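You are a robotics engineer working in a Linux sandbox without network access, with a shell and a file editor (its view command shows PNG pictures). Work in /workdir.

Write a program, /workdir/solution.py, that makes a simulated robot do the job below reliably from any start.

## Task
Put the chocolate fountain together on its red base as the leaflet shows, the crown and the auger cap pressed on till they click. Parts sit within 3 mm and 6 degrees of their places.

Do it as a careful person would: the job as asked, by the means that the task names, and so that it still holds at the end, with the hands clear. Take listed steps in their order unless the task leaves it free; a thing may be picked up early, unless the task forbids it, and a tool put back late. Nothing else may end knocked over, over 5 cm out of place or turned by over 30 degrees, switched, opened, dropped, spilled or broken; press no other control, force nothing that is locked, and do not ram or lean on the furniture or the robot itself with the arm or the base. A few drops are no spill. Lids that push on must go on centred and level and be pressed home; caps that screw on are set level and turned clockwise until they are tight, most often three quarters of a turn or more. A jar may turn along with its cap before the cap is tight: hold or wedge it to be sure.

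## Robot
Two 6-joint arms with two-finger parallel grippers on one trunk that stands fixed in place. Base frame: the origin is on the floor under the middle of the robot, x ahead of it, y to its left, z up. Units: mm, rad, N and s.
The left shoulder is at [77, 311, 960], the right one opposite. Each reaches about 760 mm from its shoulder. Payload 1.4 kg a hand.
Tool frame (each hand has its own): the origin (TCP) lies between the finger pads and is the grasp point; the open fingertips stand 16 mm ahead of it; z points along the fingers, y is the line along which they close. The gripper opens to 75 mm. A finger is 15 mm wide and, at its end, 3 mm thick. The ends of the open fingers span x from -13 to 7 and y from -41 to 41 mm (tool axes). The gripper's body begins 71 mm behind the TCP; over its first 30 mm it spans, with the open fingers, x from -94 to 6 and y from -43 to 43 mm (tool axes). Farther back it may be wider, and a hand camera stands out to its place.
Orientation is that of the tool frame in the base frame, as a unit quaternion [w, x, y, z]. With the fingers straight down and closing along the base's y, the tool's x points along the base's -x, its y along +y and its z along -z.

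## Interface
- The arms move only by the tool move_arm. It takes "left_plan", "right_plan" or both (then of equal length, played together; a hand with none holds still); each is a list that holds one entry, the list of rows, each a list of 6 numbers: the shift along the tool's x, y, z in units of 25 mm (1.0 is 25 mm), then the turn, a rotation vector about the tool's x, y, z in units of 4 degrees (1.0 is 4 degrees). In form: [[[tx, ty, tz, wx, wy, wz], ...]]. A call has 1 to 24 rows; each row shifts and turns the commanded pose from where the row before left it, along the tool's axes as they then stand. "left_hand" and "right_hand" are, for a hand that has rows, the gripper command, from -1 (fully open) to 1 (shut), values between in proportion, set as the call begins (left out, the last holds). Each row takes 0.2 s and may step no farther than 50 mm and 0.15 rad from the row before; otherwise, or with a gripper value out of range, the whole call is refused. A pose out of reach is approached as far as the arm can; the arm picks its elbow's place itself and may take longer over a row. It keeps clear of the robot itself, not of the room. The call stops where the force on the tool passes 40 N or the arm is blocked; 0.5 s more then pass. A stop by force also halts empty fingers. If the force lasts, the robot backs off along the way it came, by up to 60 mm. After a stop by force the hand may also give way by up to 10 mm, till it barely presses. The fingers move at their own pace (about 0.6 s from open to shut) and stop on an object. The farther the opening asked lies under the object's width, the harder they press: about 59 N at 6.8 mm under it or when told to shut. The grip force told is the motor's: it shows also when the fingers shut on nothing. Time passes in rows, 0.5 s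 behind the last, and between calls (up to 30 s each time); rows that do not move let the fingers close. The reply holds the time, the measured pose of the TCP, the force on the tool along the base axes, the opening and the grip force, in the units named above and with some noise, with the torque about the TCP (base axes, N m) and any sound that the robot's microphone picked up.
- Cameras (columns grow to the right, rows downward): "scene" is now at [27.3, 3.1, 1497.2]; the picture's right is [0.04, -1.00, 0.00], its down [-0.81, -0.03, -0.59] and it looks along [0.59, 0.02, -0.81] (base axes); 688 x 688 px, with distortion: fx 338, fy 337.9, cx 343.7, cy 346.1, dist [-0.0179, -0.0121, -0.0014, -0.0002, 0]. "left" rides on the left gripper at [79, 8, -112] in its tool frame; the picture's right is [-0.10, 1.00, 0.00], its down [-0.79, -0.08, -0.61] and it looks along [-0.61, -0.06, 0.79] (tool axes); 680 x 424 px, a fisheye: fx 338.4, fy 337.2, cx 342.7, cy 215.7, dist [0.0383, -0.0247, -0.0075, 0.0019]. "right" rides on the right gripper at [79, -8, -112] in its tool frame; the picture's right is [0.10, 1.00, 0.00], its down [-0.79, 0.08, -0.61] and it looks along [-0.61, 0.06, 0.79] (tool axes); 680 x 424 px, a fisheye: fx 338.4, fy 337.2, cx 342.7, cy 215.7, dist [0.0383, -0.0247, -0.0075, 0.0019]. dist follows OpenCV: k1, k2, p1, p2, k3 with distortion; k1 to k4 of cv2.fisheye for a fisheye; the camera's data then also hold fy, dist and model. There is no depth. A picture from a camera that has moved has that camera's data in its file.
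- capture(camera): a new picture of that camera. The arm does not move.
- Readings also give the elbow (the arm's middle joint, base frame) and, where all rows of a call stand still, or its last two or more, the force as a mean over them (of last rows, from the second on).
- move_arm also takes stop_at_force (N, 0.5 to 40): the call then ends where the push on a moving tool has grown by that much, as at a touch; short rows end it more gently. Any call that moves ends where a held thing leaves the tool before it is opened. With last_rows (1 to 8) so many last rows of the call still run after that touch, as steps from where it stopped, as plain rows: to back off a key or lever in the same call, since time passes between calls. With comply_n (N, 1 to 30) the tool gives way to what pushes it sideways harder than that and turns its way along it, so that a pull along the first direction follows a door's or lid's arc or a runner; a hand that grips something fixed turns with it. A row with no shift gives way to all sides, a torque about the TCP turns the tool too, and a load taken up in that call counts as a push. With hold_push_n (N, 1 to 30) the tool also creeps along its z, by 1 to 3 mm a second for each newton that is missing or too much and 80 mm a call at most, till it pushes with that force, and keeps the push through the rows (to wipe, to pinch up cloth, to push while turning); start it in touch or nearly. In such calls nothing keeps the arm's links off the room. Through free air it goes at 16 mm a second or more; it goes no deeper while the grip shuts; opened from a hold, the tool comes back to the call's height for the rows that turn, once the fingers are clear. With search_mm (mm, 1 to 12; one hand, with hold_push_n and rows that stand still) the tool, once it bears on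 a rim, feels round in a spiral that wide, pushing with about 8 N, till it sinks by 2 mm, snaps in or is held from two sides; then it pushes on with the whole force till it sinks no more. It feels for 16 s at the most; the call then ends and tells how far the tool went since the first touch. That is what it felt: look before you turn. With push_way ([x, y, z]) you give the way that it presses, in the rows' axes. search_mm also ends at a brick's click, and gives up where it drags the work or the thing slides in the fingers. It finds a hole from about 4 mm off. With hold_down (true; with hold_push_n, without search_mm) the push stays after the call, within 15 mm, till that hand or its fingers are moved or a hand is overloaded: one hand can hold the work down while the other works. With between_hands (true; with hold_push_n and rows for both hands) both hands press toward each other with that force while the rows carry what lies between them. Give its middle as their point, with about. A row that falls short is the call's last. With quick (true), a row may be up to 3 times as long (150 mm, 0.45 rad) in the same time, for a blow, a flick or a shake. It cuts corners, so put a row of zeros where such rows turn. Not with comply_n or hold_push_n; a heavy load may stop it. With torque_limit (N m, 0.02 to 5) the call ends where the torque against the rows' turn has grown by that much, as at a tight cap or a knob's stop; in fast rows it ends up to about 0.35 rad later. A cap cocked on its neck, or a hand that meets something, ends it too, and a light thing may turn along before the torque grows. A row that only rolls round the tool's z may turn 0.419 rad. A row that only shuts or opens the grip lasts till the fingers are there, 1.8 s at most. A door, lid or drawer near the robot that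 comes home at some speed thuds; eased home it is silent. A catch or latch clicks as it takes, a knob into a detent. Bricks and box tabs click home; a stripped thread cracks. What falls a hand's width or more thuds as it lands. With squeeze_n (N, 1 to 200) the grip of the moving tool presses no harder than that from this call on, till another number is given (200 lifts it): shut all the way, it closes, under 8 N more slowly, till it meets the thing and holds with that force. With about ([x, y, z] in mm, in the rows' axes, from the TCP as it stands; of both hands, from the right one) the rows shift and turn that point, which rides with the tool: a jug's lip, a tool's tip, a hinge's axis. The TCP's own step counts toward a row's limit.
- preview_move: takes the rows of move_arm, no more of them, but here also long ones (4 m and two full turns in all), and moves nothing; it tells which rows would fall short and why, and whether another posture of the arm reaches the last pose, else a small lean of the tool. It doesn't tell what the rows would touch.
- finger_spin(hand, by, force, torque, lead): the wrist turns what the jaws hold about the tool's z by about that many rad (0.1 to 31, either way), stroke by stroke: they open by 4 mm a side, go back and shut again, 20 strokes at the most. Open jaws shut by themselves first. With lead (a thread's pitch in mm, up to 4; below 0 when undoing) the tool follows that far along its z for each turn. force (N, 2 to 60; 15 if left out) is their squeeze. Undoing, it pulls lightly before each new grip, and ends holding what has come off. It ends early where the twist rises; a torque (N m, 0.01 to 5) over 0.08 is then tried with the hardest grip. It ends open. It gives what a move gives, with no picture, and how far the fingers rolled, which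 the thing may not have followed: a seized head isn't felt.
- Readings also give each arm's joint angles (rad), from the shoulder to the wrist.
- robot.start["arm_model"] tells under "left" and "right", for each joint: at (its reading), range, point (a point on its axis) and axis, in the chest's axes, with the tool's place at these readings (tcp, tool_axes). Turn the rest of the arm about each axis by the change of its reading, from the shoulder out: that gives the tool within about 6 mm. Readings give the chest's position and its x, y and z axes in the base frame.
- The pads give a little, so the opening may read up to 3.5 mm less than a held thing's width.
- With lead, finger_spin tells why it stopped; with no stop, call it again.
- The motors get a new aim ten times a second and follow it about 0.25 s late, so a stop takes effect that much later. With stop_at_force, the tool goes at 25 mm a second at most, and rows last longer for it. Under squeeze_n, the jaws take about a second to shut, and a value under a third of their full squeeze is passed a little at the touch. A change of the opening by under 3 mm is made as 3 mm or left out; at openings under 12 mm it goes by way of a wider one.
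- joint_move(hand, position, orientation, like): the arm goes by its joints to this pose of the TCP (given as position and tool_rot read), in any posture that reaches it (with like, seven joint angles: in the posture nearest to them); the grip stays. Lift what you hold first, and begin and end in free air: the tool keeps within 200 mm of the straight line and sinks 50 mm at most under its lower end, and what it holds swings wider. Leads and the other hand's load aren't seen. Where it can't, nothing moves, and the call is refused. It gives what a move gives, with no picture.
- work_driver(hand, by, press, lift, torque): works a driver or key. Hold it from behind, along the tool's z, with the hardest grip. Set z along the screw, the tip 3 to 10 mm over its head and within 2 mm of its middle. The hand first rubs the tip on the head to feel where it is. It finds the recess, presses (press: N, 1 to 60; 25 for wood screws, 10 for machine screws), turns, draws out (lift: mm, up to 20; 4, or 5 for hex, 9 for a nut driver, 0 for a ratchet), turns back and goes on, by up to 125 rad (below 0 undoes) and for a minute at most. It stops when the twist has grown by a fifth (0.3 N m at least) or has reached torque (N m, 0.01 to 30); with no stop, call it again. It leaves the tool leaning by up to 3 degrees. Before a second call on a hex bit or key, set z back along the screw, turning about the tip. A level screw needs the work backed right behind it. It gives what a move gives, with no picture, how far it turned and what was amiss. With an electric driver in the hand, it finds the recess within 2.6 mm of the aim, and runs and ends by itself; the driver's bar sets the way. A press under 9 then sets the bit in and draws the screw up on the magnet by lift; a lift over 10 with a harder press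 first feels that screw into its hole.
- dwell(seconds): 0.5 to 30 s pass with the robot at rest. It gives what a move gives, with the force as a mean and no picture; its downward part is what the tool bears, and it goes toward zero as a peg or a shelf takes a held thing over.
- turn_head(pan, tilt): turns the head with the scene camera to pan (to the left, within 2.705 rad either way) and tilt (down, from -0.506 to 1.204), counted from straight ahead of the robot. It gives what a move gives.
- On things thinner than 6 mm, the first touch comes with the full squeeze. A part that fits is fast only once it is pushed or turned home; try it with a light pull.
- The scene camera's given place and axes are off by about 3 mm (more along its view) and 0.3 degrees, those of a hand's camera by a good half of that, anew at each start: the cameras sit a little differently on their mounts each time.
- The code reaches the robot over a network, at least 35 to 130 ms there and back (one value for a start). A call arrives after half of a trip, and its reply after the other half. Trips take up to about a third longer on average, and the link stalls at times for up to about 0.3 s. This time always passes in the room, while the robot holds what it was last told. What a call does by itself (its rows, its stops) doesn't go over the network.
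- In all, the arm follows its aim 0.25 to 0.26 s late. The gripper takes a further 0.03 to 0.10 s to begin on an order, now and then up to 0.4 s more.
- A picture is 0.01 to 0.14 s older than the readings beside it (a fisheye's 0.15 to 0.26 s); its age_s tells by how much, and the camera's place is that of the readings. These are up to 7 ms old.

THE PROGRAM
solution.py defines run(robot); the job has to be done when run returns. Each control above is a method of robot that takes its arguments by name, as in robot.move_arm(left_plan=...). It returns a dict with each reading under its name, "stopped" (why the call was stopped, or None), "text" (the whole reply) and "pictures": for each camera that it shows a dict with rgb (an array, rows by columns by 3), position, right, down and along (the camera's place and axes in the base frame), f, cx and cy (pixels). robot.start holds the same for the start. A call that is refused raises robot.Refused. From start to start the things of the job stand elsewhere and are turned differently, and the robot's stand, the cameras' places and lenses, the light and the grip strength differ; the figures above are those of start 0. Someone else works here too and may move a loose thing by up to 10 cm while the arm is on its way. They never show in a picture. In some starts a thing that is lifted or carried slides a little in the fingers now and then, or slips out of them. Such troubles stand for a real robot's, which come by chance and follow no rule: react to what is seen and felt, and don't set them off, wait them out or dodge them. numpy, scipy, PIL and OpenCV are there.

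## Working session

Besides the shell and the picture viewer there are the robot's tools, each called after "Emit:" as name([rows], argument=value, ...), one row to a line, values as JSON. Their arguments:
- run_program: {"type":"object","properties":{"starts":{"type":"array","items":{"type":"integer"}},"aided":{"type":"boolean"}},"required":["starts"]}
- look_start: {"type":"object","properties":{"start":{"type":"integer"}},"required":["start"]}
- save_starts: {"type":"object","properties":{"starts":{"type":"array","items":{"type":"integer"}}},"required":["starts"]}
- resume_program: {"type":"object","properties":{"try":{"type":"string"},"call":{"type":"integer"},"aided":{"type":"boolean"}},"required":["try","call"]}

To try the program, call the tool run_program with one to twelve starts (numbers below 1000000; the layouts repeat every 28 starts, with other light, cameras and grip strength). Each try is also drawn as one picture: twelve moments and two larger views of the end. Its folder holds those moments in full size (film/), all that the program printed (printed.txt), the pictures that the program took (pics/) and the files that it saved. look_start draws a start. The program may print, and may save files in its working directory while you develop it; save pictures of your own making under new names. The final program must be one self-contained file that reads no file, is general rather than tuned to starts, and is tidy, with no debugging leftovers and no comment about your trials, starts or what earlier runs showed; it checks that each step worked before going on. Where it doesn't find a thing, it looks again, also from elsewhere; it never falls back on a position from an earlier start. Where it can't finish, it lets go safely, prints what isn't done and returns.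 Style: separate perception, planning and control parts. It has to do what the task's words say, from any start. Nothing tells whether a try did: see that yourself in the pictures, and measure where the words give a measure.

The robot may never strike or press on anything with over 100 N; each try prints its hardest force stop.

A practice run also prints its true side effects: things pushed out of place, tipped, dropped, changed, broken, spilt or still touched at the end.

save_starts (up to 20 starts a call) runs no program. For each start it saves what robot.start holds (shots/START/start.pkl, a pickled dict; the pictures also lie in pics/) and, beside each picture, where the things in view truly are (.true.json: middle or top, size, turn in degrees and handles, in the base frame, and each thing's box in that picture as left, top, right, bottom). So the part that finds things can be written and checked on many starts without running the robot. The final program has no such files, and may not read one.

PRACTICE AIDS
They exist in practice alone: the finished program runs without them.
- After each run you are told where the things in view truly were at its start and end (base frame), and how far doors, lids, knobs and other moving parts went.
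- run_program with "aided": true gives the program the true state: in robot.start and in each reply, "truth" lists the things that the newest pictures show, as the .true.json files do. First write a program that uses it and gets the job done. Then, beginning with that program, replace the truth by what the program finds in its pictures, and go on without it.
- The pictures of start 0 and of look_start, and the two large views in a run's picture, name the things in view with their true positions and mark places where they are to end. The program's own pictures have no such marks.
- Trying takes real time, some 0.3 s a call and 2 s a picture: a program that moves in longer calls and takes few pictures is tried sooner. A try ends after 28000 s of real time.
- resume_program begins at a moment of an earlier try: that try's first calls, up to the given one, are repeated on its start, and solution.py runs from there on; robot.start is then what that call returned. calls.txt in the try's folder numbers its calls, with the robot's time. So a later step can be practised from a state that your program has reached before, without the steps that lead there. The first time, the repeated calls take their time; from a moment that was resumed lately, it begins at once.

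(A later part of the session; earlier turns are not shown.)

View /workdir/runs/003_start4/pics/000_scene.png

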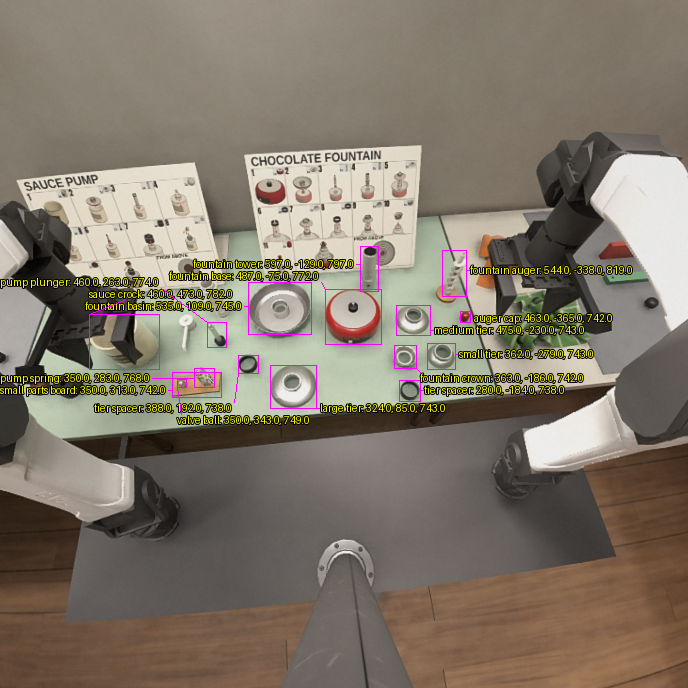

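```bash
cd /workdir; python3 - <<'E'
import json,pickle,numpy as np
from collections import defaultdict
S=defaultdict(set)
for s in range(28):
    for c in ['scene','left','right']:
        for t in json.load(open(f'shots/{s}/pics/000_{c}.true.json'))['things']:
            S[t['name']].add((tuple(t.get('size',())),tuple(t.get('foot_top_z',())),t.get('tilt'),tuple(t.keys())))
            if t['name'] in('leaflet','peg stand'): print(s,c,t)
for k,v in S.items():
    print(k)
    for x in list(v)[:5]: print('   ',x)
E
python3 - <<'E'
import cv2, numpy as np
im=cv2.imread('/workdir/shots/4/pics/000_scene.png')
cv2.imwrite('/workdir/dev/z4.png',cv2.resize(im[140:420,220:500],None,fx=4.5,fy=4.5,interpolation=cv2.INTER_CUBIC))
E
```

```text
1 scene {'name': 'peg stand', 'centre': [605.0, -212.0, 741.0], 'size': [56.0, 56.0, 22.0], 'yaw': -119.0, 'tilt': 0, 'foot_top_z': [730.0, 752.0]}
1 left {'name': 'peg stand', 'centre': [605.0, -212.0, 741.0], 'size': [56.0, 56.0, 22.0], 'yaw': -119.0, 'tilt': 0, 'foot_top_z': [730.0, 752.0], 'box': [143, 256, 171, 277]}
1 right {'name': 'peg stand', 'centre': [605.0, -212.0, 741.0], 'size': [56.0, 56.0, 22.0], 'yaw': -119.0, 'tilt': 0, 'foot_top_z': [730.0, 752.0], 'box': [248, 239, 280, 269]}
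2 scene {'name': 'peg stand', 'centre': [661.0, -186.0, 741.0], 'size': [56.0, 56.0, 22.0], 'yaw': -102.0, 'tilt': 0, 'foot_top_z': [730.0, 752.0], 'box': [449, 286, 472, 303]}
2 left {'name': 'peg stand', 'centre': [661.0, -186.0, 741.0], 'size': [56.0, 56.0, 22.0], 'yaw': -102.0, 'tilt': 0, 'foot_top_z': [730.0, 752.0]}
2 right {'name': 'peg stand', 'centre': [661.0, -186.0, 741.0], 'size': [56.0, 56.0, 22.0], 'yaw': -102.0, 'tilt': 0, 'foot_top_z': [730.0, 752.0], 'box': [271, 288, 306, 315]}
3 scene {'name': 'peg stand', 'centre': [589.0, -133.0, 741.0], 'size': [56.0, 56.0, 22.0], 'yaw': -77.0, 'tilt': 0, 'foot_top_z': [730.0, 752.0], 'box': [429, 295, 448, 311]}
3 left {'name': 'peg stand', 'centre': [589.0, -133.0, 741.0], 'size': [56.0, 56.0, 22.0], 'yaw': -77.0, 'tilt': 0, 'foot_top_z': [730.0, 752.0], 'box': [181, 246, 199, 265]}
3 right {'name': 'peg stand', 'centre': [589.0, -133.0, 741.0], 'size': [56.0, 56.0, 22.0], 'yaw': -77.0, 'tilt': 0, 'foot_top_z': [730.0, 752.0], 'box': [317, 258, 338, 287]}
7 scene {'name': 'peg stand', 'centre': [611.0, -127.0, 741.0], 'size': [56.0, 56.0, 22.0], 'yaw': -76.0, 'tilt': 0, 'foot_top_z': [730.0, 752.0]}
7 left {'name': 'peg stand', 'centre': [611.0, -127.0, 741.0], 'size': [56.0, 56.0, 22.0], 'yaw': -76.0, 'tilt': 0, 'foot_top_z': [730.0, 752.0], 'box': [50, 279, 74, 302]}
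7 right {'name': 'peg stand', 'centre': [611.0, -127.0, 741.0], 'size': [56.0, 56.0, 22.0], 'yaw': -76.0, 'tilt': 0, 'foot_top_z': [730.0, 752.0], 'box': [296, 256, 335, 287]}
9 scene {'name': 'peg stand', 'centre': [585.0, -118.0, 741.0], 'size': [56.0, 56.0, 22.0], 'yaw': -92.0, 'tilt': 0, 'foot_top_z': [730.0, 752.0], 'box': [438, 302, 453, 321]}
9 left {'name': 'peg stand', 'centre': [585.0, -118.0, 741.0], 'size': [56.0, 56.0, 22.0], 'yaw': -92.0, 'tilt': 0, 'foot_top_z': [730.0, 752.0], 'box': [181, 246, 201, 265]}
9 right {'name': 'peg stand', 'centre': [585.0, -118.0, 741.0], 'size': [56.0, 56.0, 22.0], 'yaw': -92.0, 'tilt': 0, 'foot_top_z': [730.0, 752.0], 'box': [325, 255, 359, 284]}
10 scene {'name': 'peg stand', 'centre': [618.0, -256.0, 741.0], 'size': [56.0, 56.0, 22.0], 'yaw': -84.0, 'tilt': 0, 'foot_top_z': [730.0, 752.0], 'box': [384, 297, 404, 314]}
10 left {'name': 'peg stand', 'centre': [618.0, -256.0, 741.0], 'size': [56.0, 56.0, 22.0], 'yaw': -84.0, 'tilt': 0, 'foot_top_z': [730.0, 752.0]}
10 right {'name': 'peg stand', 'centre': [618.0, -256.0, 741.0], 'size': [56.0, 56.0, 22.0], 'yaw': -84.0, 'tilt': 0, 'foot_top_z': [730.0, 752.0], 'box': [332, 284, 347, 311]}
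11 scene {'name': 'peg stand', 'centre': [564.0, -279.0, 741.0], 'size': [56.0, 56.0, 22.0], 'yaw': -95.0, 'tilt': 0, 'foot_top_z': [730.0, 752.0], 'box': [405, 306, 422, 324]}
11 left {'name': 'peg stand', 'centre': [564.0, -279.0, 741.0], 'size': [56.0, 56.0, 22.0], 'yaw': -95.0, 'tilt': 0, 'foot_top_z': [730.0, 752.0], 'box': [146, 276, 165, 295]}
11 right {'name': 'peg stand', 'centre': [564.0, -279.0, 741.0], 'size': [56.0, 56.0, 22.0], 'yaw': -95.0, 'tilt': 0, 'foot_top_z': [730.0, 752.0], 'box': [283, 204, 304, 235]}
13 scene {'name': 'peg stand', 'centre': [492.0, -240.0, 741.0], 'size': [56.0, 56.0, 22.0], 'yaw': -95.0, 'tilt': 0, 'foot_top_z': [730.0, 752.0], 'box': [431, 302, 456, 325]}
13 left {'name': 'peg stand', 'centre': [492.0, -240.0, 741.0], 'size': [56.0, 56.0, 22.0], 'yaw': -95.0, 'tilt': 0, 'foot_top_z': [730.0, 752.0], 'box': [122, 227, 156, 258]}
13 right {'name': 'peg stand', 'centre': [492.0, -240.0, 741.0], 'size': [56.0, 56.0, 22.0], 'yaw': -95.0, 'tilt': 0, 'foot_top_z': [730.0, 752.0], 'box': [254, 177, 290, 214]}
15 scene {'name': 'peg stand', 'centre': [554.0, -269.0, 741.0], 'size': [56.0, 56.0, 22.0], 'yaw': -82.0, 'tilt': 0, 'foot_top_z': [730.0, 752.0], 'box': [402, 296, 423, 314]}
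15 left {'name': 'peg stand', 'centre': [554.0, -269.0, 741.0], 'size': [56.0, 56.0, 22.0], 'yaw': -82.0, 'tilt': 0, 'foot_top_z': [730.0, 752.0]}
15 right {'name': 'peg stand', 'centre': [554.0, -269.0, 741.0], 'size': [56.0, 56.0, 22.0], 'yaw': -82.0, 'tilt': 0, 'foot_top_z': [730.0, 752.0], 'box': [290, 237, 329, 270]}
17 scene {'name': 'peg stand', 'centre': [466.0, -145.0, 741.0], 'size': [56.0, 56.0, 22.0], 'yaw': -93.0, 'tilt': 0, 'foot_top_z': [730.0, 752.0], 'box': [425, 292, 449, 315]}
17 scene {'name': 'leaflet', 'centre': [639.0, 33.0, 863.0], 'size': [420.0, 193.0, 265.0], 'yaw': -90.0, 'tilt': 0, 'foot_top_z': [730.0, 995.0], 'box': [274, 120, 481, 277]}
17 left {'name': 'peg stand', 'centre': [466.0, -145.0, 741.0], 'size': [56.0, 56.0, 22.0], 'yaw': -93.0, 'tilt': 0, 'foot_top_z': [730.0, 752.0], 'box': [146, 196, 184, 233]}
17 left {'name': 'leaflet', 'centre': [639.0, 33.0, 863.0], 'size': [420.0, 193.0, 265.0], 'yaw': -90.0, 'tilt': 0, 'foot_top_z': [730.0, 995.0], 'box': [126, 235, 497, 467]}
17 right {'name': 'peg stand', 'centre': [466.0, -145.0, 741.0], 'size': [56.0, 56.0, 22.0], 'yaw': -93.0, 'tilt': 0, 'foot_top_z': [730.0, 752.0], 'box': [325, 163, 365, 198]}
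17 right {'name': 'leaflet', 'centre': [639.0, 33.0, 863.0], 'size': [420.0, 193.0, 265.0], 'yaw': -90.0, 'tilt': 0, 'foot_top_z': [730.0, 995.0], 'box': [308, 221, 586, 439]}
18 scene {'name': 'peg stand', 'centre': [521.0, -66.0, 741.0], 'size': [56.0, 56.0, 22.0], 'yaw': -62.0, 'tilt': 0, 'foot_top_z': [730.0, 752.0], 'box': [401, 307, 422, 324]}
18 left {'name': 'peg stand', 'centre': [521.0, -66.0, 741.0], 'size': [56.0, 56.0, 22.0], 'yaw': -62.0, 'tilt': 0, 'foot_top_z': [730.0, 752.0], 'box': [141, 218, 179, 253]}
18 right {'name': 'peg stand', 'centre': [521.0, -66.0, 741.0], 'size': [56.0, 56.0, 22.0], 'yaw': -62.0, 'tilt': 0, 'foot_top_z': [730.0, 752.0], 'box': [311, 201, 353, 235]}
19 scene {'name': 'peg stand', 'centre': [573.0, -235.0, 741.0], 'size': [56.0, 56.0, 22.0], 'yaw': -93.0, 'tilt': 0, 'foot_top_z': [730.0, 752.0], 'box': [458, 312, 466, 323]}
19 left {'name': 'peg stand', 'centre': [573.0, -235.0, 741.0], 'size': [56.0, 56.0, 22.0], 'yaw': -93.0, 'tilt': 0, 'foot_top_z': [730.0, 752.0]}
19 right {'name': 'peg stand', 'centre': [573.0, -235.0, 741.0], 'size': [56.0, 56.0, 22.0], 'yaw': -93.0, 'tilt': 0, 'foot_top_z': [730.0, 752.0], 'box': [258, 220, 293, 250]}
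20 scene {'name': 'peg stand', 'centre': [450.0, -227.0, 741.0], 'size': [56.0, 56.0, 22.0], 'yaw': -110.0, 'tilt': 0, 'foot_top_z': [730.0, 752.0], 'box': [430, 338, 453, 359]}
20 left {'name': 'peg stand', 'centre': [450.0, -227.0, 741.0], 'size': [56.0, 56.0, 22.0], 'yaw': -110.0, 'tilt': 0, 'foot_top_z': [730.0, 752.0], 'box': [105, 185, 140, 221]}
20 right {'name': 'peg stand', 'centre': [450.0, -227.0, 741.0], 'size': [56.0, 56.0, 22.0], 'yaw': -110.0, 'tilt': 0, 'foot_top_z': [730.0, 752.0], 'box': [287, 139, 337, 184]}
21 scene {'name': 'peg stand', 'centre': [527.0, -222.0, 741.0], 'size': [56.0, 56.0, 22.0], 'yaw': -94.0, 'tilt': 0, 'foot_top_z': [730.0, 752.0], 'box': [444, 327, 466, 346]}
21 left {'name': 'peg stand', 'centre': [527.0, -222.0, 741.0], 'size': [56.0, 56.0, 22.0], 'yaw': -94.0, 'tilt': 0, 'foot_top_z': [730.0, 752.0], 'box': [178, 242, 197, 261]}
21 right {'name': 'peg stand', 'centre': [527.0, -222.0, 741.0], 'size': [56.0, 56.0, 22.0], 'yaw': -94.0, 'tilt': 0, 'foot_top_z': [730.0, 752.0], 'box': [313, 201, 346, 232]}
22 scene {'name': 'peg stand', 'centre': [544.0, -215.0, 741.0], 'size': [56.0, 56.0, 22.0], 'yaw': -85.0, 'tilt': 0, 'foot_top_z': [730.0, 752.0], 'box': [422, 299, 427, 314]}
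22 left {'name': 'peg stand', 'centre': [544.0, -215.0, 741.0], 'size': [56.0, 56.0, 22.0], 'yaw': -85.0, 'tilt': 0, 'foot_top_z': [730.0, 752.0], 'box': [129, 225, 163, 254]}
22 right {'name': 'peg stand', 'centre': [544.0, -215.0, 741.0], 'size': [56.0, 56.0, 22.0], 'yaw': -85.0, 'tilt': 0, 'foot_top_z': [730.0, 752.0], 'box': [277, 211, 314, 243]}
23 scene {'name': 'peg stand', 'centre': [524.0, -92.0, 741.0], 'size': [56.0, 56.0, 22.0], 'yaw': -85.0, 'tilt': 0, 'foot_top_z': [730.0, 752.0], 'box': [410, 296, 435, 318]}
23 left {'name': 'peg stand', 'centre': [524.0, -92.0, 741.0], 'size': [56.0, 56.0, 22.0], 'yaw': -85.0, 'tilt': 0, 'foot_top_z': [730.0, 752.0], 'box': [185, 206, 221, 232]}
23 right {'name': 'peg stand', 'centre': [524.0, -92.0, 741.0], 'size': [56.0, 56.0, 22.0], 'yaw': -85.0, 'tilt': 0, 'foot_top_z': [730.0, 752.0], 'box': [358, 231, 398, 265]}
24 scene {'name': 'peg stand', 'centre': [553.0, -216.0, 741.0], 'size': [56.0, 56.0, 22.0], 'yaw': -96.0, 'tilt': 0, 'foot_top_z': [730.0, 752.0], 'box': [387, 279, 412, 300]}
24 left {'name': 'peg stand', 'centre': [553.0, -216.0, 741.0], 'size': [56.0, 56.0, 22.0], 'yaw': -96.0, 'tilt': 0, 'foot_top_z': [730.0, 752.0]}
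24 right {'name': 'peg stand', 'centre': [553.0, -216.0, 741.0], 'size': [56.0, 56.0, 22.0], 'yaw': -96.0, 'tilt': 0, 'foot_top_z': [730.0, 752.0], 'box': [311, 213, 352, 244]}
26 scene {'name': 'peg stand', 'centre': [516.0, -152.0, 741.0], 'size': [56.0, 56.0, 22.0], 'yaw': -127.0, 'tilt': 0, 'foot_top_z': [730.0, 752.0], 'box': [380, 304, 402, 324]}
26 left {'name': 'peg stand', 'centre': [516.0, -152.0, 741.0], 'size': [56.0, 56.0, 22.0], 'yaw': -127.0, 'tilt': 0, 'foot_top_z': [730.0, 752.0]}
26 right {'name': 'peg stand', 'centre': [516.0, -152.0, 741.0], 'size': [56.0, 56.0, 22.0], 'yaw': -127.0, 'tilt': 0, 'foot_top_z': [730.0, 752.0], 'box': [367, 201, 408, 237]}
fountain base
    ((140.0, 140.0, 84.0), (730.0, 814.0), 0, ('name', 'centre', 'size', 'yaw', 'tilt', 'foot_top_z', 'box'))
fountain basin
    ((161.0, 161.0, 30.0), (730.0, 760.0), 0, ('name', 'centre', 'size', 'yaw', 'tilt', 'foot_top_z', 'box'))
fountain auger
    ((27.0, 26.0, 158.0), (740.0, 898.0), 0, ('name', 'centre', 'size', 'yaw', 'tilt', 'foot_top_z', 'box'))
    ((27.0, 26.0, 158.0), (740.0, 898.0), 0, ('name', 'centre', 'size', 'yaw', 'tilt', 'foot_top_z'))
fountain tower
    ((42.0, 42.0, 134.0), (730.0, 864.0), 0, ('name', 'centre', 'size', 'yaw', 'tilt', 'foot_top_z', 'box'))
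    ((42.0, 42.0, 134.0), (730.0, 864.0), 0, ('name', 'centre', 'size', 'yaw', 'tilt', 'foot_top_z'))
large tier
    ((110.0, 110.0, 27.0), (730.0, 757.0), 0, ('name', 'centre', 'size', 'yaw', 'tilt', 'foot_top_z', 'box'))
tier spacer
    ((44.0, 44.0, 16.0), (730.0, 746.0), 0, ('name', 'centre', 'size', 'yaw', 'tilt', 'foot_top_z', 'box'))
medium tier
    ((88.0, 88.0, 27.0), (730.0, 757.0), 0, ('name', 'centre', 'size', 'yaw', 'tilt', 'foot_top_z', 'box'))
    ((88.0, 88.0, 27.0), (730.0, 757.0), 0, ('name', 'centre', 'size', 'yaw', 'tilt', 'foot_top_z'))
small tier
    ((68.0, 68.0, 27.0), (730.0, 757.0), 0, ('name', 'centre', 'size', 'yaw', 'tilt', 'foot_top_z', 'box'))
fountain crown
    ((56.0, 56.0, 24.0), (730.0, 754.0), 0, ('name', 'centre', 'size', 'yaw', 'tilt', 'foot_top_z', 'box'))
auger cap
    ((22.0, 22.0, 25.0), (730.0, 755.0), 0, ('name', 'centre', 'size', 'yaw', 'tilt', 'foot_top_z', 'box'))
    ((22.0, 22.0, 25.0), (730.0, 755.0), 0, ('name', 'centre', 'size', 'yaw', 'tilt', 'foot_top_z'))
pump spring
    ((25.0, 25.0, 60.0), (738.0, 798.0), 0, ('name', 'centre', 'size', 'yaw', 'tilt', 'foot_top_z'))
    ((25.0, 25.0, 60.0), (738.0, 798.0), 0, ('name', 'centre', 'size', 'yaw', 'tilt', 'foot_top_z', 'box'))
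valve ball
    ((18.0, 18.0, 18.0), (740.0, 758.0), 0, ('name', 'centre', 'size', 'yaw', 'tilt', 'foot_top_z'))
    ((18.0, 18.0, 18.0), (740.0, 758.0), 0, ('name', 'centre', 'size', 'yaw', 'tilt', 'foot_top_z', 'box'))
small parts board
    ((110.0, 48.0, 24.0), (730.0, 754.0), 0, ('name', 'centre', 'size', 'yaw', 'tilt', 'foot_top_z', 'box'))
green tea towel
    ((), (), None, ('name', 'centre', 'corners', 'top_z', 'own_corners', 'lies_open', 'box'))
pump plunger
    ((26.0, 26.0, 88.0), (730.0, 818.0), 0, ('name', 'centre', 'size', 'yaw', 'tilt', 'foot_top_z', 'box'))
peg stand
    ((56.0, 56.0, 22.0), (730.0, 752.0), 0, ('name', 'centre', 'size', 'yaw', 'tilt', 'foot_top_z', 'box'))
    ((56.0, 56.0, 22.0), (730.0, 752.0), 0, ('name', 'centre', 'size', 'yaw', 'tilt', 'foot_top_z'))
sauce crock
    ((106.0, 106.0, 105.0), (730.0, 835.0), 0, ('name', 'centre', 'size', 'yaw', 'tilt', 'foot_top_z', 'box'))
pump barrel
    ((39.0, 39.0, 127.0), (730.0, 857.0), 0, ('name', 'centre', 'size', 'yaw', 'tilt', 'foot_top_z', 'box'))
    ((39.0, 39.0, 127.0), (730.0, 857.0), 0, ('name', 'centre', 'size', 'yaw', 'tilt', 'foot_top_z'))
leaflet
    ((420.0, 193.0, 265.0), (730.0, 995.0), 0, ('name', 'centre', 'size', 'yaw', 'tilt', 'foot_top_z', 'box'))
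orange napkin
    ((), (), None, ('name', 'centre', 'corners', 'top_z', 'own_corners', 'lies_open', 'box'))
```

View /workdir/dev/z4.png

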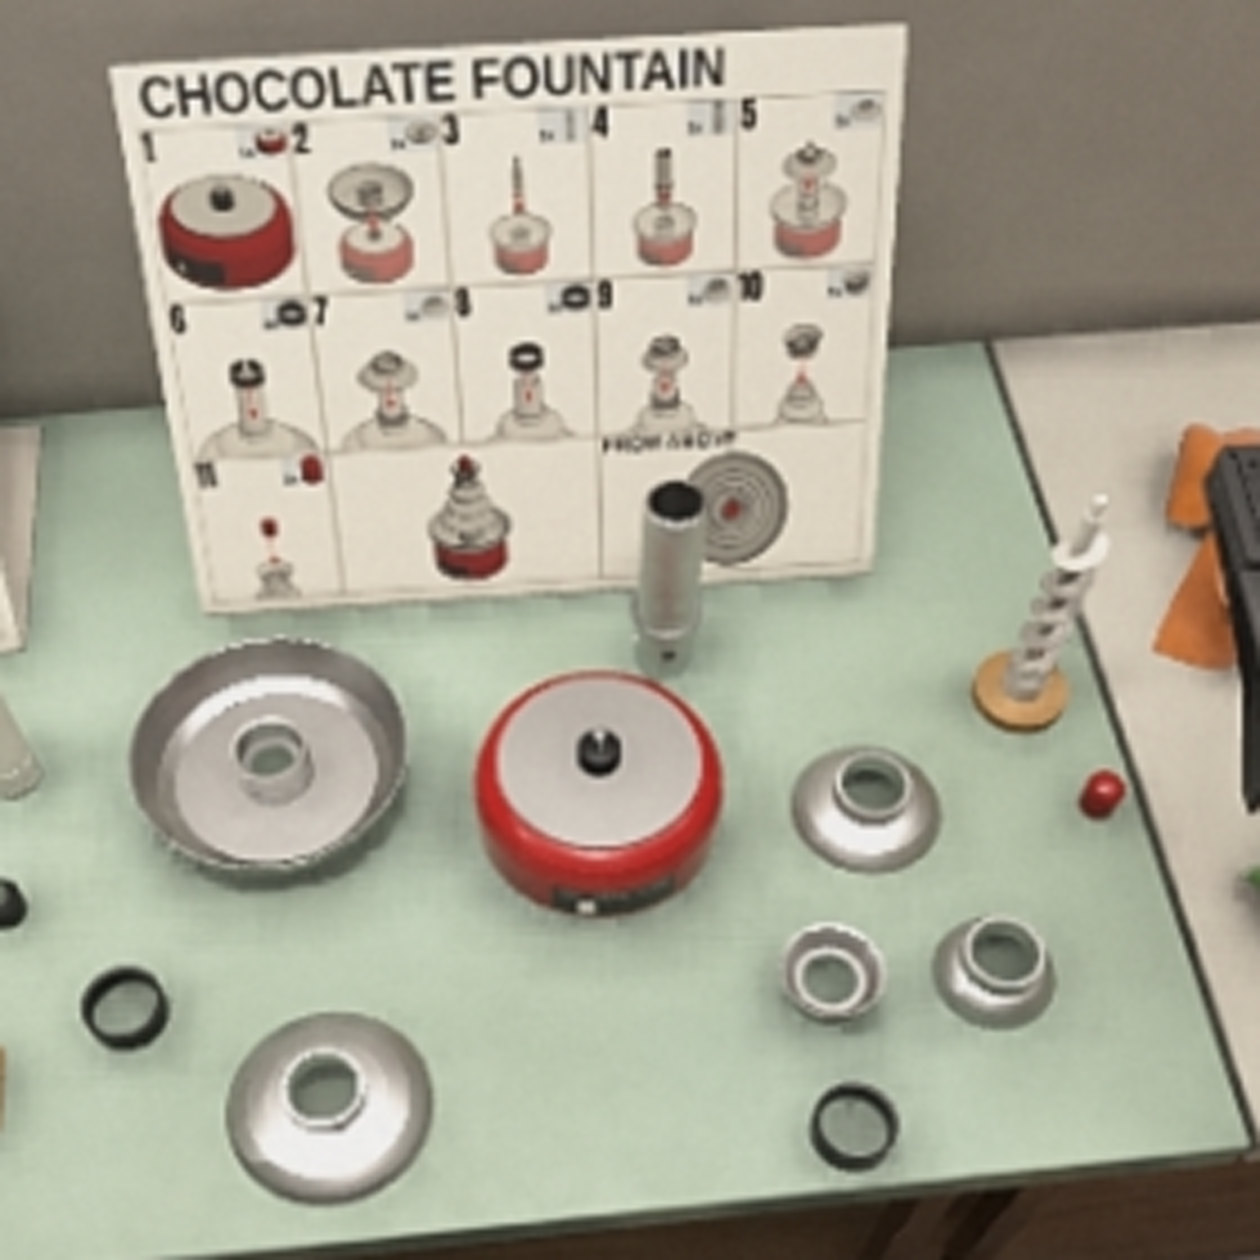

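```bash
cd /workdir; cat > dev/explore_lib.py <<'E'
import numpy as np, pickle, time, os
from scipy.spatial.transform import Rotation as Rot
LOG=[]
def q2R(q): return Rot.from_quat([q[1],q[2],q[3],q[0]]).as_matrix()
def tool_R(yaw=0.,tilt=0.):
    "yaw deg about z; tilt>0: fingers lean away from camera side (forward)"
    R0=np.diag([-1.,1,-1])
    return Rot.from_euler('z',yaw,degrees=True).as_matrix()@Rot.from_euler('y',-tilt,degrees=True).as_matrix()@R0
class Arm:
    def __init__(s,robot,side):
        s.r=robot; s.side=side; s.last=robot.start
        s.p=np.array(robot.start[side+'_position'],float); s.R=q2R(robot.start[side+'_tool_rot'])
    def rows(s,p,R,step=30.,rot=0.12,n=None):
        p=np.array(p,float)
        rv=Rot.from_matrix(s.R.T@R).as_rotvec()
        n=n or max(1,int(np.ceil(max(np.linalg.norm(p-s.p)/step,np.linalg.norm(rv)/rot))))
        out=[];Rc=s.R.copy();d=(p-s.p)/n
        for i in range(n):
            out.append(list(Rc.T@d/25)+list(np.degrees(rv/n)/4))
            Rc=Rc@Rot.from_rotvec(rv/n).as_matrix()
        return out
    def call(s,rows,grip=None,**kw):
        a={s.side+'_plan':[[[float(v) for v in r] for r in rows]]}
        if grip is not None:a[s.side+'_hand']=grip
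        t=time.time()
        rep=s.r.move_arm(**a,**kw); s.last=rep
        rec(rep,side=s.side,cp=s.p.copy(),cR=s.R.copy(),kw=kw,wall=time.time()-t,kind='move')
        return rep
    def go(s,p,R=None,grip=None,step=30.,hold=0,**kw):
        R=s.R if R is None else R
        rows=s.rows(p,R,step)+[[0]*6]*hold
        s.p=np.array(p,float); s.R=R
        for i in range(0,len(rows),24): rep=s.call(rows[i:i+24],grip,**kw)
        e=s.mp()-s.p; er=np.degrees(Rot.from_matrix(s.mR()@s.R.T).as_rotvec())
        print(s.side,'t=%.1f'%rep['time'],'cmd',s.p.round(1),'err',e.round(1),er.round(1),'F',rep[s.side+'_force'],'gap',rep[s.side+'_finger_gap'],rep['stopped'] or '')
        return rep
    def mp(s): return np.array(s.last[s.side+'_position'])
    def mR(s): return q2R(s.last[s.side+'_tool_rot'])
def rec(rep,**kw):
    d={k:v for k,v in rep.items() if k!='pictures'}
    d['pictures']={c:dict(p) for c,p in (rep.get('pictures') or {}).items()}
    d.update(kw); LOG.append(d)
def cap(robot,cam,tag=''):
    t=time.time(); rep=robot.capture(camera=cam); rec(rep,kind='cap',cam=cam,tag=tag,wall=time.time()-t); return rep
def save(): pickle.dump(LOG,open('log.pkl','wb'))
def truth(rep):
    T={}
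    for t in rep['truth']:
        n=t['name']
        while n in T: n+='2'
        T[n]=t
    return T
E
cat > dev/e1.py <<'E'
def run(robot):
    try: body(robot)
    finally: save()
def body(robot):
    print(os.getcwd(), [a for a in dir(robot) if not a.startswith('_')])
    rec(robot.start,kind='start')
    T=truth(robot.start)
    L=Arm(robot,'left');R=Arm(robot,'right')
    rep=R.go(R.p+[0,0,50]); print(rep['text']); print(rep.keys(), list(rep['pictures']), LOG[-1]['wall'])
    for i in range(2): R.go(R.p)
    rep=cap(robot,'scene'); print(rep['text'], LOG[-1]['wall'])
    c=lambda n:np.array(T[n]['centre'])
    R.go([400,-200,1020],tool_R(0,0))
    cap(robot,'right')
    R.go([560,-50,1020],tool_R(10,35)); cap(robot,'right','leaf');cap(robot,'scene')
    R.go([680,-30,1000],tool_R(10,35)); cap(robot,'right','leaf')
    R.go([680,140,1000],tool_R(20,35)); cap(robot,'right','leaf')
    R.go([680,100,930],tool_R(20,35)); cap(robot,'right','leaf')
    R.go([560,61,930],tool_R(20,20)); cap(robot,'right','base')
    R.go([582,61,850],tool_R(20,0)); cap(robot,'right','base')
    R.go([560,61,860],tool_R(20,30)); cap(robot,'right','base')
    R.go([560,61,950],tool_R(20,0))
    R.go([600,-78,940],tool_R(20,0)); cap(robot,'right','auger')
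    R.go([480,-79,940],tool_R(0,0)); cap(robot,'right','tower')
    R.go([480,-79,900],tool_R(0,-20)); cap(robot,'right','tower')
    R.go([480,-79,940],tool_R(0,0))
    R.go([442,-200,940],tool_R(0,0))
    R.go([442,-188,790],tool_R(0,0)); cap(robot,'right','crown');cap(robot,'scene')
    R.go([442,-188,790],tool_R(0,-25)); cap(robot,'right','crown')
    R.go([335,-162,790],tool_R(0,0)); cap(robot,'right','small')
    R.go([335,-162,790],tool_R(0,-25)); cap(robot,'right','small')
    R.go([338,-17,780],tool_R(0,0)); cap(robot,'right','spacer')
    R.go([400,-13,790],tool_R(0,20)); cap(robot,'right','cap')
    R.go([338,-17,850],tool_R(0,0))
    R.go([350,-300,960],tool_R(0,0))
    L.go([377,243,950],tool_R(0,0)); cap(robot,'left')
    L.go([377,243,800],tool_R(0,0)); cap(robot,'left','large')
    L.go([377,243,800],tool_R(0,30)); cap(robot,'left','large')
    L.go([559,255,810],tool_R(0,0)); cap(robot,'left','basin');cap(robot,'scene')
    L.go([540,255,820],tool_R(0,30)); cap(robot,'left','basin')
    L.go([400,200,950],tool_R(0,0))
E
cat dev/explore_lib.py dev/e1.py > solution.py
```

```text
(no output)
```

Emit:
run_program(starts=[0], aided=true)

```text
start 0: the program ran to its end; ended at 50 s after 57 calls; force stops 0; side effects: none; picture: runs/004_start0/film.png
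truly, at the start (base frame, mm): fountain base middle [582.0, 61.0, 772.0], turned -101.0 degrees; fountain basin middle [559.0, 255.0, 745.0], turned -88.0 degrees; fountain auger middle [600.0, -78.0, 819.0], turned -84.0 degrees; fountain tower middle [480.0, -79.0, 797.0], turned 113.0 degrees; large tier middle [377.0, 243.0, 743.0], turned 34.0 degrees; tier spacer middle [404.0, 116.0, 738.0], turned -105.0 degrees; medium tier middle [545.0, -193.0, 743.0], turned -179.0 degrees; tier spacer middle [338.0, -17.0, 738.0], turned 156.0 degrees; small tier middle [335.0, -162.0, 743.0], turned -55.0 degrees; fountain crown middle [442.0, -188.0, 742.0], turned 10.0 degrees; auger cap middle [428.0, -13.0, 742.0], turned -23.0 degrees; pump spring middle [400.0, 433.0, 768.0], turned -90.0 degrees; valve ball middle [400.0, 493.0, 749.0], turned -90.0 degrees; small parts board middle [400.0, 463.0, 742.0], turned -90.0 degrees; green tea towel middle [477.0, -408.0, 747.0], its own corners [[456.0, -319.0, 731.0], [415.0, -375.0, 731.0], [550.0, -487.0, 731.0], [575.0, -361.0, 732.0]], 27% lying open; pump plunger middle [510.0, 413.0, 774.0], turned -90.0 degrees
truly, at the end (base frame, mm): fountain base middle [582.0, 61.0, 772.0], turned -101.0 degrees; fountain basin middle [559.0, 255.0, 745.0], turned -88.0 degrees; fountain auger middle [600.0, -78.0, 819.0], turned -84.0 degrees; fountain tower middle [480.0, -79.0, 797.0], turned 113.0 degrees; large tier middle [377.0, 243.0, 743.0], turned 34.0 degrees; tier spacer middle [404.0, 116.0, 738.0], turned -105.0 degrees; medium tier middle [545.0, -193.0, 743.0], turned -179.0 degrees; tier spacer middle [338.0, -17.0, 738.0], turned 156.0 degrees; small tier middle [335.0, -162.0, 743.0], turned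 -55.0 degrees; fountain crown middle [442.0, -188.0, 742.0], turned 10.0 degrees; auger cap middle [428.0, -13.0, 742.0], turned -23.0 degrees; pump spring middle [400.0, 433.0, 768.0], turned -90.0 degrees; pump plunger middle [510.0, 413.0, 774.0], turned -90.0 degrees; small parts board middle [400.0, 463.0, 742.0], turned -90.0 degrees; pump barrel middle [600.0, 412.0, 794.0], turned -90.0 degrees; green tea towel middle [477.0, -408.0, 747.0], its own corners [[456.0, -319.0, 731.0], [415.0, -375.0, 731.0], [550.0, -487.0, 731.0], [575.0, -361.0, 732.0]], 27% lying open
[  0.4  -1.1 -10.2] F [1.9, 2.0, 0.3] gap 75.0 
right t=12.6 cmd [560.  61. 930.] err [-110.2 -206.2    9.4] [ 0.  -0.9 -9.9] F [3.9, 0.9, 0.4] gap 75.0 
right t=13.8 cmd [582.  61. 850.] err [-116.4 -207.9   11.7] [-0.4 -0.4 -9.8] F [-7.0, -1.7, -0.8] gap 75.0 
right t=15.5 cmd [560.  61. 860.] err [-113.2 -206.     8.7] [-0.1 -0.1 -9.7] F [3.5, 0.6, 0.4] gap 75.0 
right t=17.2 cmd [560.  61. 950.] err [-118.1 -205.8    9.5] [-0.3 -0.9 -9.6] F [-6.3, -3.3, -2.4] gap 75.0 
right t=18.8 cmd [600. -78. 940.] err [-139.2 -210.3    8.1] [-0.5 -0.1 -9.9] F [-4.9, 0.0, -1.3] gap 75.0 
right t=20.5 cmd [480. -79. 940.] err [-136.5 -190.9    8.4] [-0.1  0.  -9.8] F [3.0, -0.8, 1.1] gap 75.0 
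right t=21.9 cmd [480. -79. 900.] err [-137.3 -189.9    9.3] [-0.2 -0.6 -9.8] F [-4.6, 0.4, -0.8] gap 75.0 
right t=23.2 cmd [480. -79. 940.] err [-137.  -189.6    8.5] [ 0.2 -0.2 -9.8] F [3.3, -0.9, 1.3] gap 75.0 
right t=24.8 cmd [ 442. -200.  940.] err [-157.3 -181.6    9.4] [-0.2 -0.2 -9.9] F [4.0, -1.7, 0.3] gap 75.0 
right t=26.6 cmd [ 442. -188.  790.] err [-153.9 -183.2   11.6] [-0.2 -0.7 -9.8] F [-0.4, 0.4, 2.1] gap 75.0 
right t=28.2 cmd [ 442. -188.  790.] err [-155.7 -182.2   10.2] [ 0.2 -0.8 -9.8] F [-3.5, 0.5, 0.6] gap 75.0 
right t=29.8 cmd [ 335. -162.  790.] err [-128.8 -173.6    7.5] [ 0.1  4.7 -9.8] F [3.5, 0.3, -0.9] gap 75.0 
right t=31.2 cmd [ 335. -162.  790.] err [-128.7 -171.8    8.2] [ 0.7  4.4 -9.8] F [-2.8, 0.4, 0.6] gap 75.0 
right t=32.9 cmd [338. -17. 780.] err [-104.7 -174.     8.1] [ 0.8  4.9 -9.8] F [0.2, 0.4, -0.1] gap 75.0 
right t=34.2 cmd [400. -13. 790.] err [-104.  -184.8    2.4] [  0.4   5.  -10.1] F [0.8, -1.4, 1.6] gap 75.0 
right t=35.5 cmd [338. -17. 850.] err [-101.5 -176.5    4.2] [-0.2  5.1 -9.9] F [0.1, 0.3, -1.4] gap 75.0 
right t=38.2 cmd [ 350. -300.  960.] err [-138.6 -172.     5.8] [ 0.5  4.5 -9.9] F [-1.5, 2.2, -0.7] gap 75.0 
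left t=40.6 cmd [377. 243. 950.] err [0.2 0.6 1.1] [-0.2  0.1  0.1] F [-6.5, 1.4, -2.0] gap 75.0 
left t=42.3 cmd [377. 243. 800.] err [ 2.4 -0.8  2.1] [-0.3 -0.2  0.1] F [0.3, 0.2, 1.7] gap 75.0 
left t=44.0 cmd [377. 243. 800.] err [-0.1  1.1 -1.5] [-0.2  0.6 -0.2] F [3.0, -0.6, -1.3] gap 75.0 
left t=46.1 cmd [559. 255. 810.] err [ 6.1 -2.8 -0.5] [-0.1 -5.8 -0.1] F [-4.8, 0.6, -1.3] gap 75.0 
left t=47.9 cmd [540. 255. 820.] err [-12.1   0.6  -6.2] [-0.  -0.3  0.1] F [4.1, -1.1, -0.9] gap 75.0 
left t=50.0 cmd [400. 200. 950.] err [-14.8   0.8  -8.8] [ 0.3 -1.  -0.2] F [-4.8, 1.7, -2.0] gap 75.0
```

```bash
cd /workdir; ls runs/004_start0 runs/004_start0/pics | head -80; head -c 5000 runs/004_start0/printed.txt; head -20 runs/004_start0/calls.txt | cut -c1-250
```

```text
runs/004_start0:
calls.txt
film
film.png
log.pkl
pics
printed.txt
solution.py

runs/004_start0/pics:
000_left.json
000_left.png
000_right.json
000_right.png
000_scene.json
000_scene.png
004_scene.json
004_scene.png
006_right.json
006_right.png
008_right.json
008_right.png
009_scene.json
009_scene.png
011_right.json
011_right.png
013_right.json
013_right.png
015_right.json
015_right.png
017_right.json
017_right.png
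020_right.json
020_right.png
022_right.json
022_right.png
025_right.json
025_right.png
028_right.json
028_right.png
030_right.json
030_right.png
035_right.json
035_right.png
036_scene.json
036_scene.png
038_right.json
038_right.png
040_right.json
040_right.png
042_right.json
042_right.png
045_right.json
045_right.png
047_right.json
047_right.png
052_left.json
052_left.png
054_left.json
054_left.png
057_left.json
057_left.png
059_left.json
059_left.png
060_scene.json
060_scene.png
062_left.json
062_left.png
/workdir/runs/004_start0 ['Refused', 'start']
right t=1.0 cmd [ 258.6 -467.1 1016.6] err [-0.4  1.1 -1.3] [-0.1 -0.1  0.1] F [-1.5, 1.4, -2.0] gap 75.0 
time: 1.0
left_position: [265.4, 456.3, 1013.8]
left_tool_rot: [0.004, 0.0, 1.0, 0.007]
left_force: [1.0, -0.3, -0.4]
left_ft_torque: [-0.01, 0.0, 0.0]
left_finger_gap: 75.0
left_grip_force: 0.0
left_joint angles: [-0.555, 0.08, 0.0, 1.607, 1.442, 1.58, -0.555]
left_elbow: [94.8, 322.0, 1223.0]
right_position: [258.2, -466.0, 1015.3]
right_tool_rot: [0.001, 0.001, 1.0, -0.008]
right_force: [-1.5, 1.4, -2.0]
right_ft_torque: [-0.06, -0.04, 0.02]
right_finger_gap: 75.0
right_grip_force: 0.0
right_joint angles: [-0.593, 0.08, 0.0, 1.6, 1.45, 1.583, -0.593]
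right_elbow: [94.0, -323.0, 1223.0]
right joints allow a turn about the tool's z of: [2.793, -1.396]
chest position: [0.1, 0.1, 959.9]
chest axes: [[1.0, 0.0, 0.0], [0.0, 1.0, 0.0], [0.0, 0.0, 1.0]]
head pan, tilt: [0.042, 0.939]
dict_keys(['stopped', 'text', 'time', 'left_position', 'left_tool_rot', 'left_force', 'left_ft_torque', 'left_finger_gap', 'left_grip_force', 'left_joint angles', 'left_elbow', 'right_position', 'right_tool_rot', 'right_force', 'right_ft_torque', 'right_finger_gap', 'right_grip_force', 'right_joint angles', 'right_elbow', "right joints allow a turn about the tool's z of", 'chest position', 'chest axes', 'head pan, tilt', 'truth', 'pictures']) [] 0.48308491706848145
right t=1.8 cmd [ 258.6 -467.1 1016.6] err [-0.7  0.6 -1.3] [-0.1 -0.1  0. ] F [-1.0, -0.1, -1.1] gap 75.0 
right t=2.6 cmd [ 258.6 -467.1 1016.6] err [-0.7  0.6 -1.3] [-0.1 -0.1  0. ] F [-0.5, 0.4, -0.8] gap 75.0 
taken 0.9493041038513184
right t=5.3 cmd [ 400. -200. 1020.] err [-25.7 -48.   -2.6] [ 0.1 -0.1  0.1] F [-1.7, 0.3, -2.4] gap 75.0 
right t=7.5 cmd [ 560.  -50. 1020.] err [-28.7 -48.6  -1.9] [ 0.1  0.7 -0.2] F [-7.3, -2.4, -3.4] gap 75.0 
right t=8.7 cmd [ 680.  -30. 1000.] err [-106.5  -59.6    6.9] [-0.4  0.6 -0.1] F [-1.5, -1.1, -0.3] gap 75.0 
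right t=9.6 cmd [ 680.  140. 1000.] err [-103.1 -226.7    9.3] [  0.   -0.2 -10. ] F [2.3, 0.9, 0.0] gap 75.0 
right t=10.9 cmd [680. 100. 930.] err [-109.  -224.6   13.8] [  0.4  -1.1 -10.2] F [1.9, 2.0, 0.3] gap 75.0 
right t=12.6 cmd [560.  61. 930.] err [-110.2 -206.2    9.4] [ 0.  -0.9 -9.9] F [3.9, 0.9, 0.4] gap 75.0 
right t=13.8 cmd [582.  61. 850.] err [-116.4 -207.9   11.7] [-0.4 -0.4 -9.8] F [-7.0, -1.7, -0.8] gap 75.0 
right t=15.5 cmd [560.  61. 860.] err [-113.2 -206.     8.7] [-0.1 -0.1 -9.7] F [3.5, 0.6, 0.4] gap 75.0 
right t=17.2 cmd [560.  61. 950.] err [-118.1 -205.8    9.5] [-0.3 -0.9 -9.6] F [-6.3, -3.3, -2.4] gap 75.0 
right t=18.8 cmd [600. -78. 940.] err [-139.2 -210.3    8.1] [-0.5 -0.1 -9.9] F [-4.9, 0.0, -1.3] gap 75.0 
right t=20.5 cmd [480. -79. 940.] err [-136.5 -190.9    8.4] [-0.1  0.  -9.8] F [3.0, -0.8, 1.1] gap 75.0 
right t=21.9 cmd [480. -79. 900.] err [-137.3 -189.9    9.3] [-0.2 -0.6 -9.8] F [-4.6, 0.4, -0.8] gap 75.0 
right t=23.2 cmd [480. -79. 940.] err [-137.  -189.6    8.5] [ 0.2 -0.2 -9.8] F [3.3, -0.9, 1.3] gap 75.0 
right t=24.8 cmd [ 442. -200.  940.] err [-157.3 -181.6    9.4] [-0.2 -0.2 -9.9] F [4.0, -1.7, 0.3] gap 75.0 
right t=26.6 cmd [ 442. -188.  790.] err [-153.9 -183.2   11.6] [-0.2 -0.7 -9.8] F [-0.4, 0.4, 2.1] gap 75.0 
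right t=28.2 cmd [ 442. -188.  790.] err [-155.7 -182.2   10.2] [ 0.2 -0.8 -9.8] F [-3.5, 0.5, 0.6] gap 75.0 
right t=29.8 cmd [ 335. -162.  790.] err [-128.8 -173.6    7.5] [ 0.1  4.7 -9.8] F [3.5, 0.3, -0.9] gap 75.0 
right t=31.2 cmd [ 335. -162.  790.] err [-128.7 -171.8    8.2] [ 0.7  4.4 -9.8] F [-2.8, 0.4, 0.6] gap 75.0 
right t=32.9 cmd [338. -17. 780.] err [-104.7 -174.     8.1] [ 0.8  4.9 -9.8] F [0.2, 0.4, -0.1] gap 75.0 
right t=34.2 cmd [400. -13. 790.] err [-104.  -184.8    2.4] [  0.4   5.  -10.1] F [0.8, -1.4, 1.6] gap 75.0 
right t=35.5 cmd [338. -17. 850.] err [-101.5 -176.5    4.2] [-0.2  5.1 -9.9] F [0.1, 0.3, -1.4] gap 75.0 
right t=38.2 cmd [ 350. -300.  960.] err [-138.6 -172.     5.8] [ 0.5  4.5 -9.9] F [-1.5, 2.2, -0.7] gap 75.0 
left t=40.6 cmd [377. 243. 950.] err [0.2 0.6 1.1] [-0.2  0.1  0.1] F [-6.5, 1.4, -2.0] gap 75.0 
left t=42.3 cmd [377. 243. 800.] err [ 2.4 -0.8  2.1] [-0.3 -0.2  0.1] F [0.3, 0.2, 1.7] gap 75.0 
left t=44.0 cmd [377. 243. 800.] err [-0.1  1.1 -1.5] [-0.2  0.6 -0.2] F [3.0, -0.6, -1.3] gap 75.0 
left t=46.1 cmd [559. 255. 810.] err [ 6.1 -2.8 -0.5] [-0.1 -5.8 -0.1] F [-4.8, 0.6, -1.3] gap 75.0 
left t=47.9 cmd [540. 255. 820.] err [-12.1   0.6  -6.2] [-0.  -0.3  0.1] F [4.1, -1.1, -0.9] gap 75.0 
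left t=50.0 cmd [400. 200. 950.] err [-14.8   0.8  -8.8] [ 0.3 -1.  -0.2] F [-4.8, 1.7, -2.0] gap 75.0 
1 1.0 s move_arm
2 1.8 s move_arm
3 2.6 s move_arm
4 2.7 s capture
5 5.3 s move_arm
6 5.3 s capture
7 7.5 s move_arm
8 7.6 s capture
9 7.7 s capture
10 8.7 s move_arm
11 8.8 s capture
12 9.6 s move_arm
13 9.7 s capture
14 10.9 s move_arm
15 11.0 s capture
16 12.6 s move_arm
17 12.6 s capture
18 13.8 s move_arm
19 13.9 s capture
20 15.5 s move_arm
```

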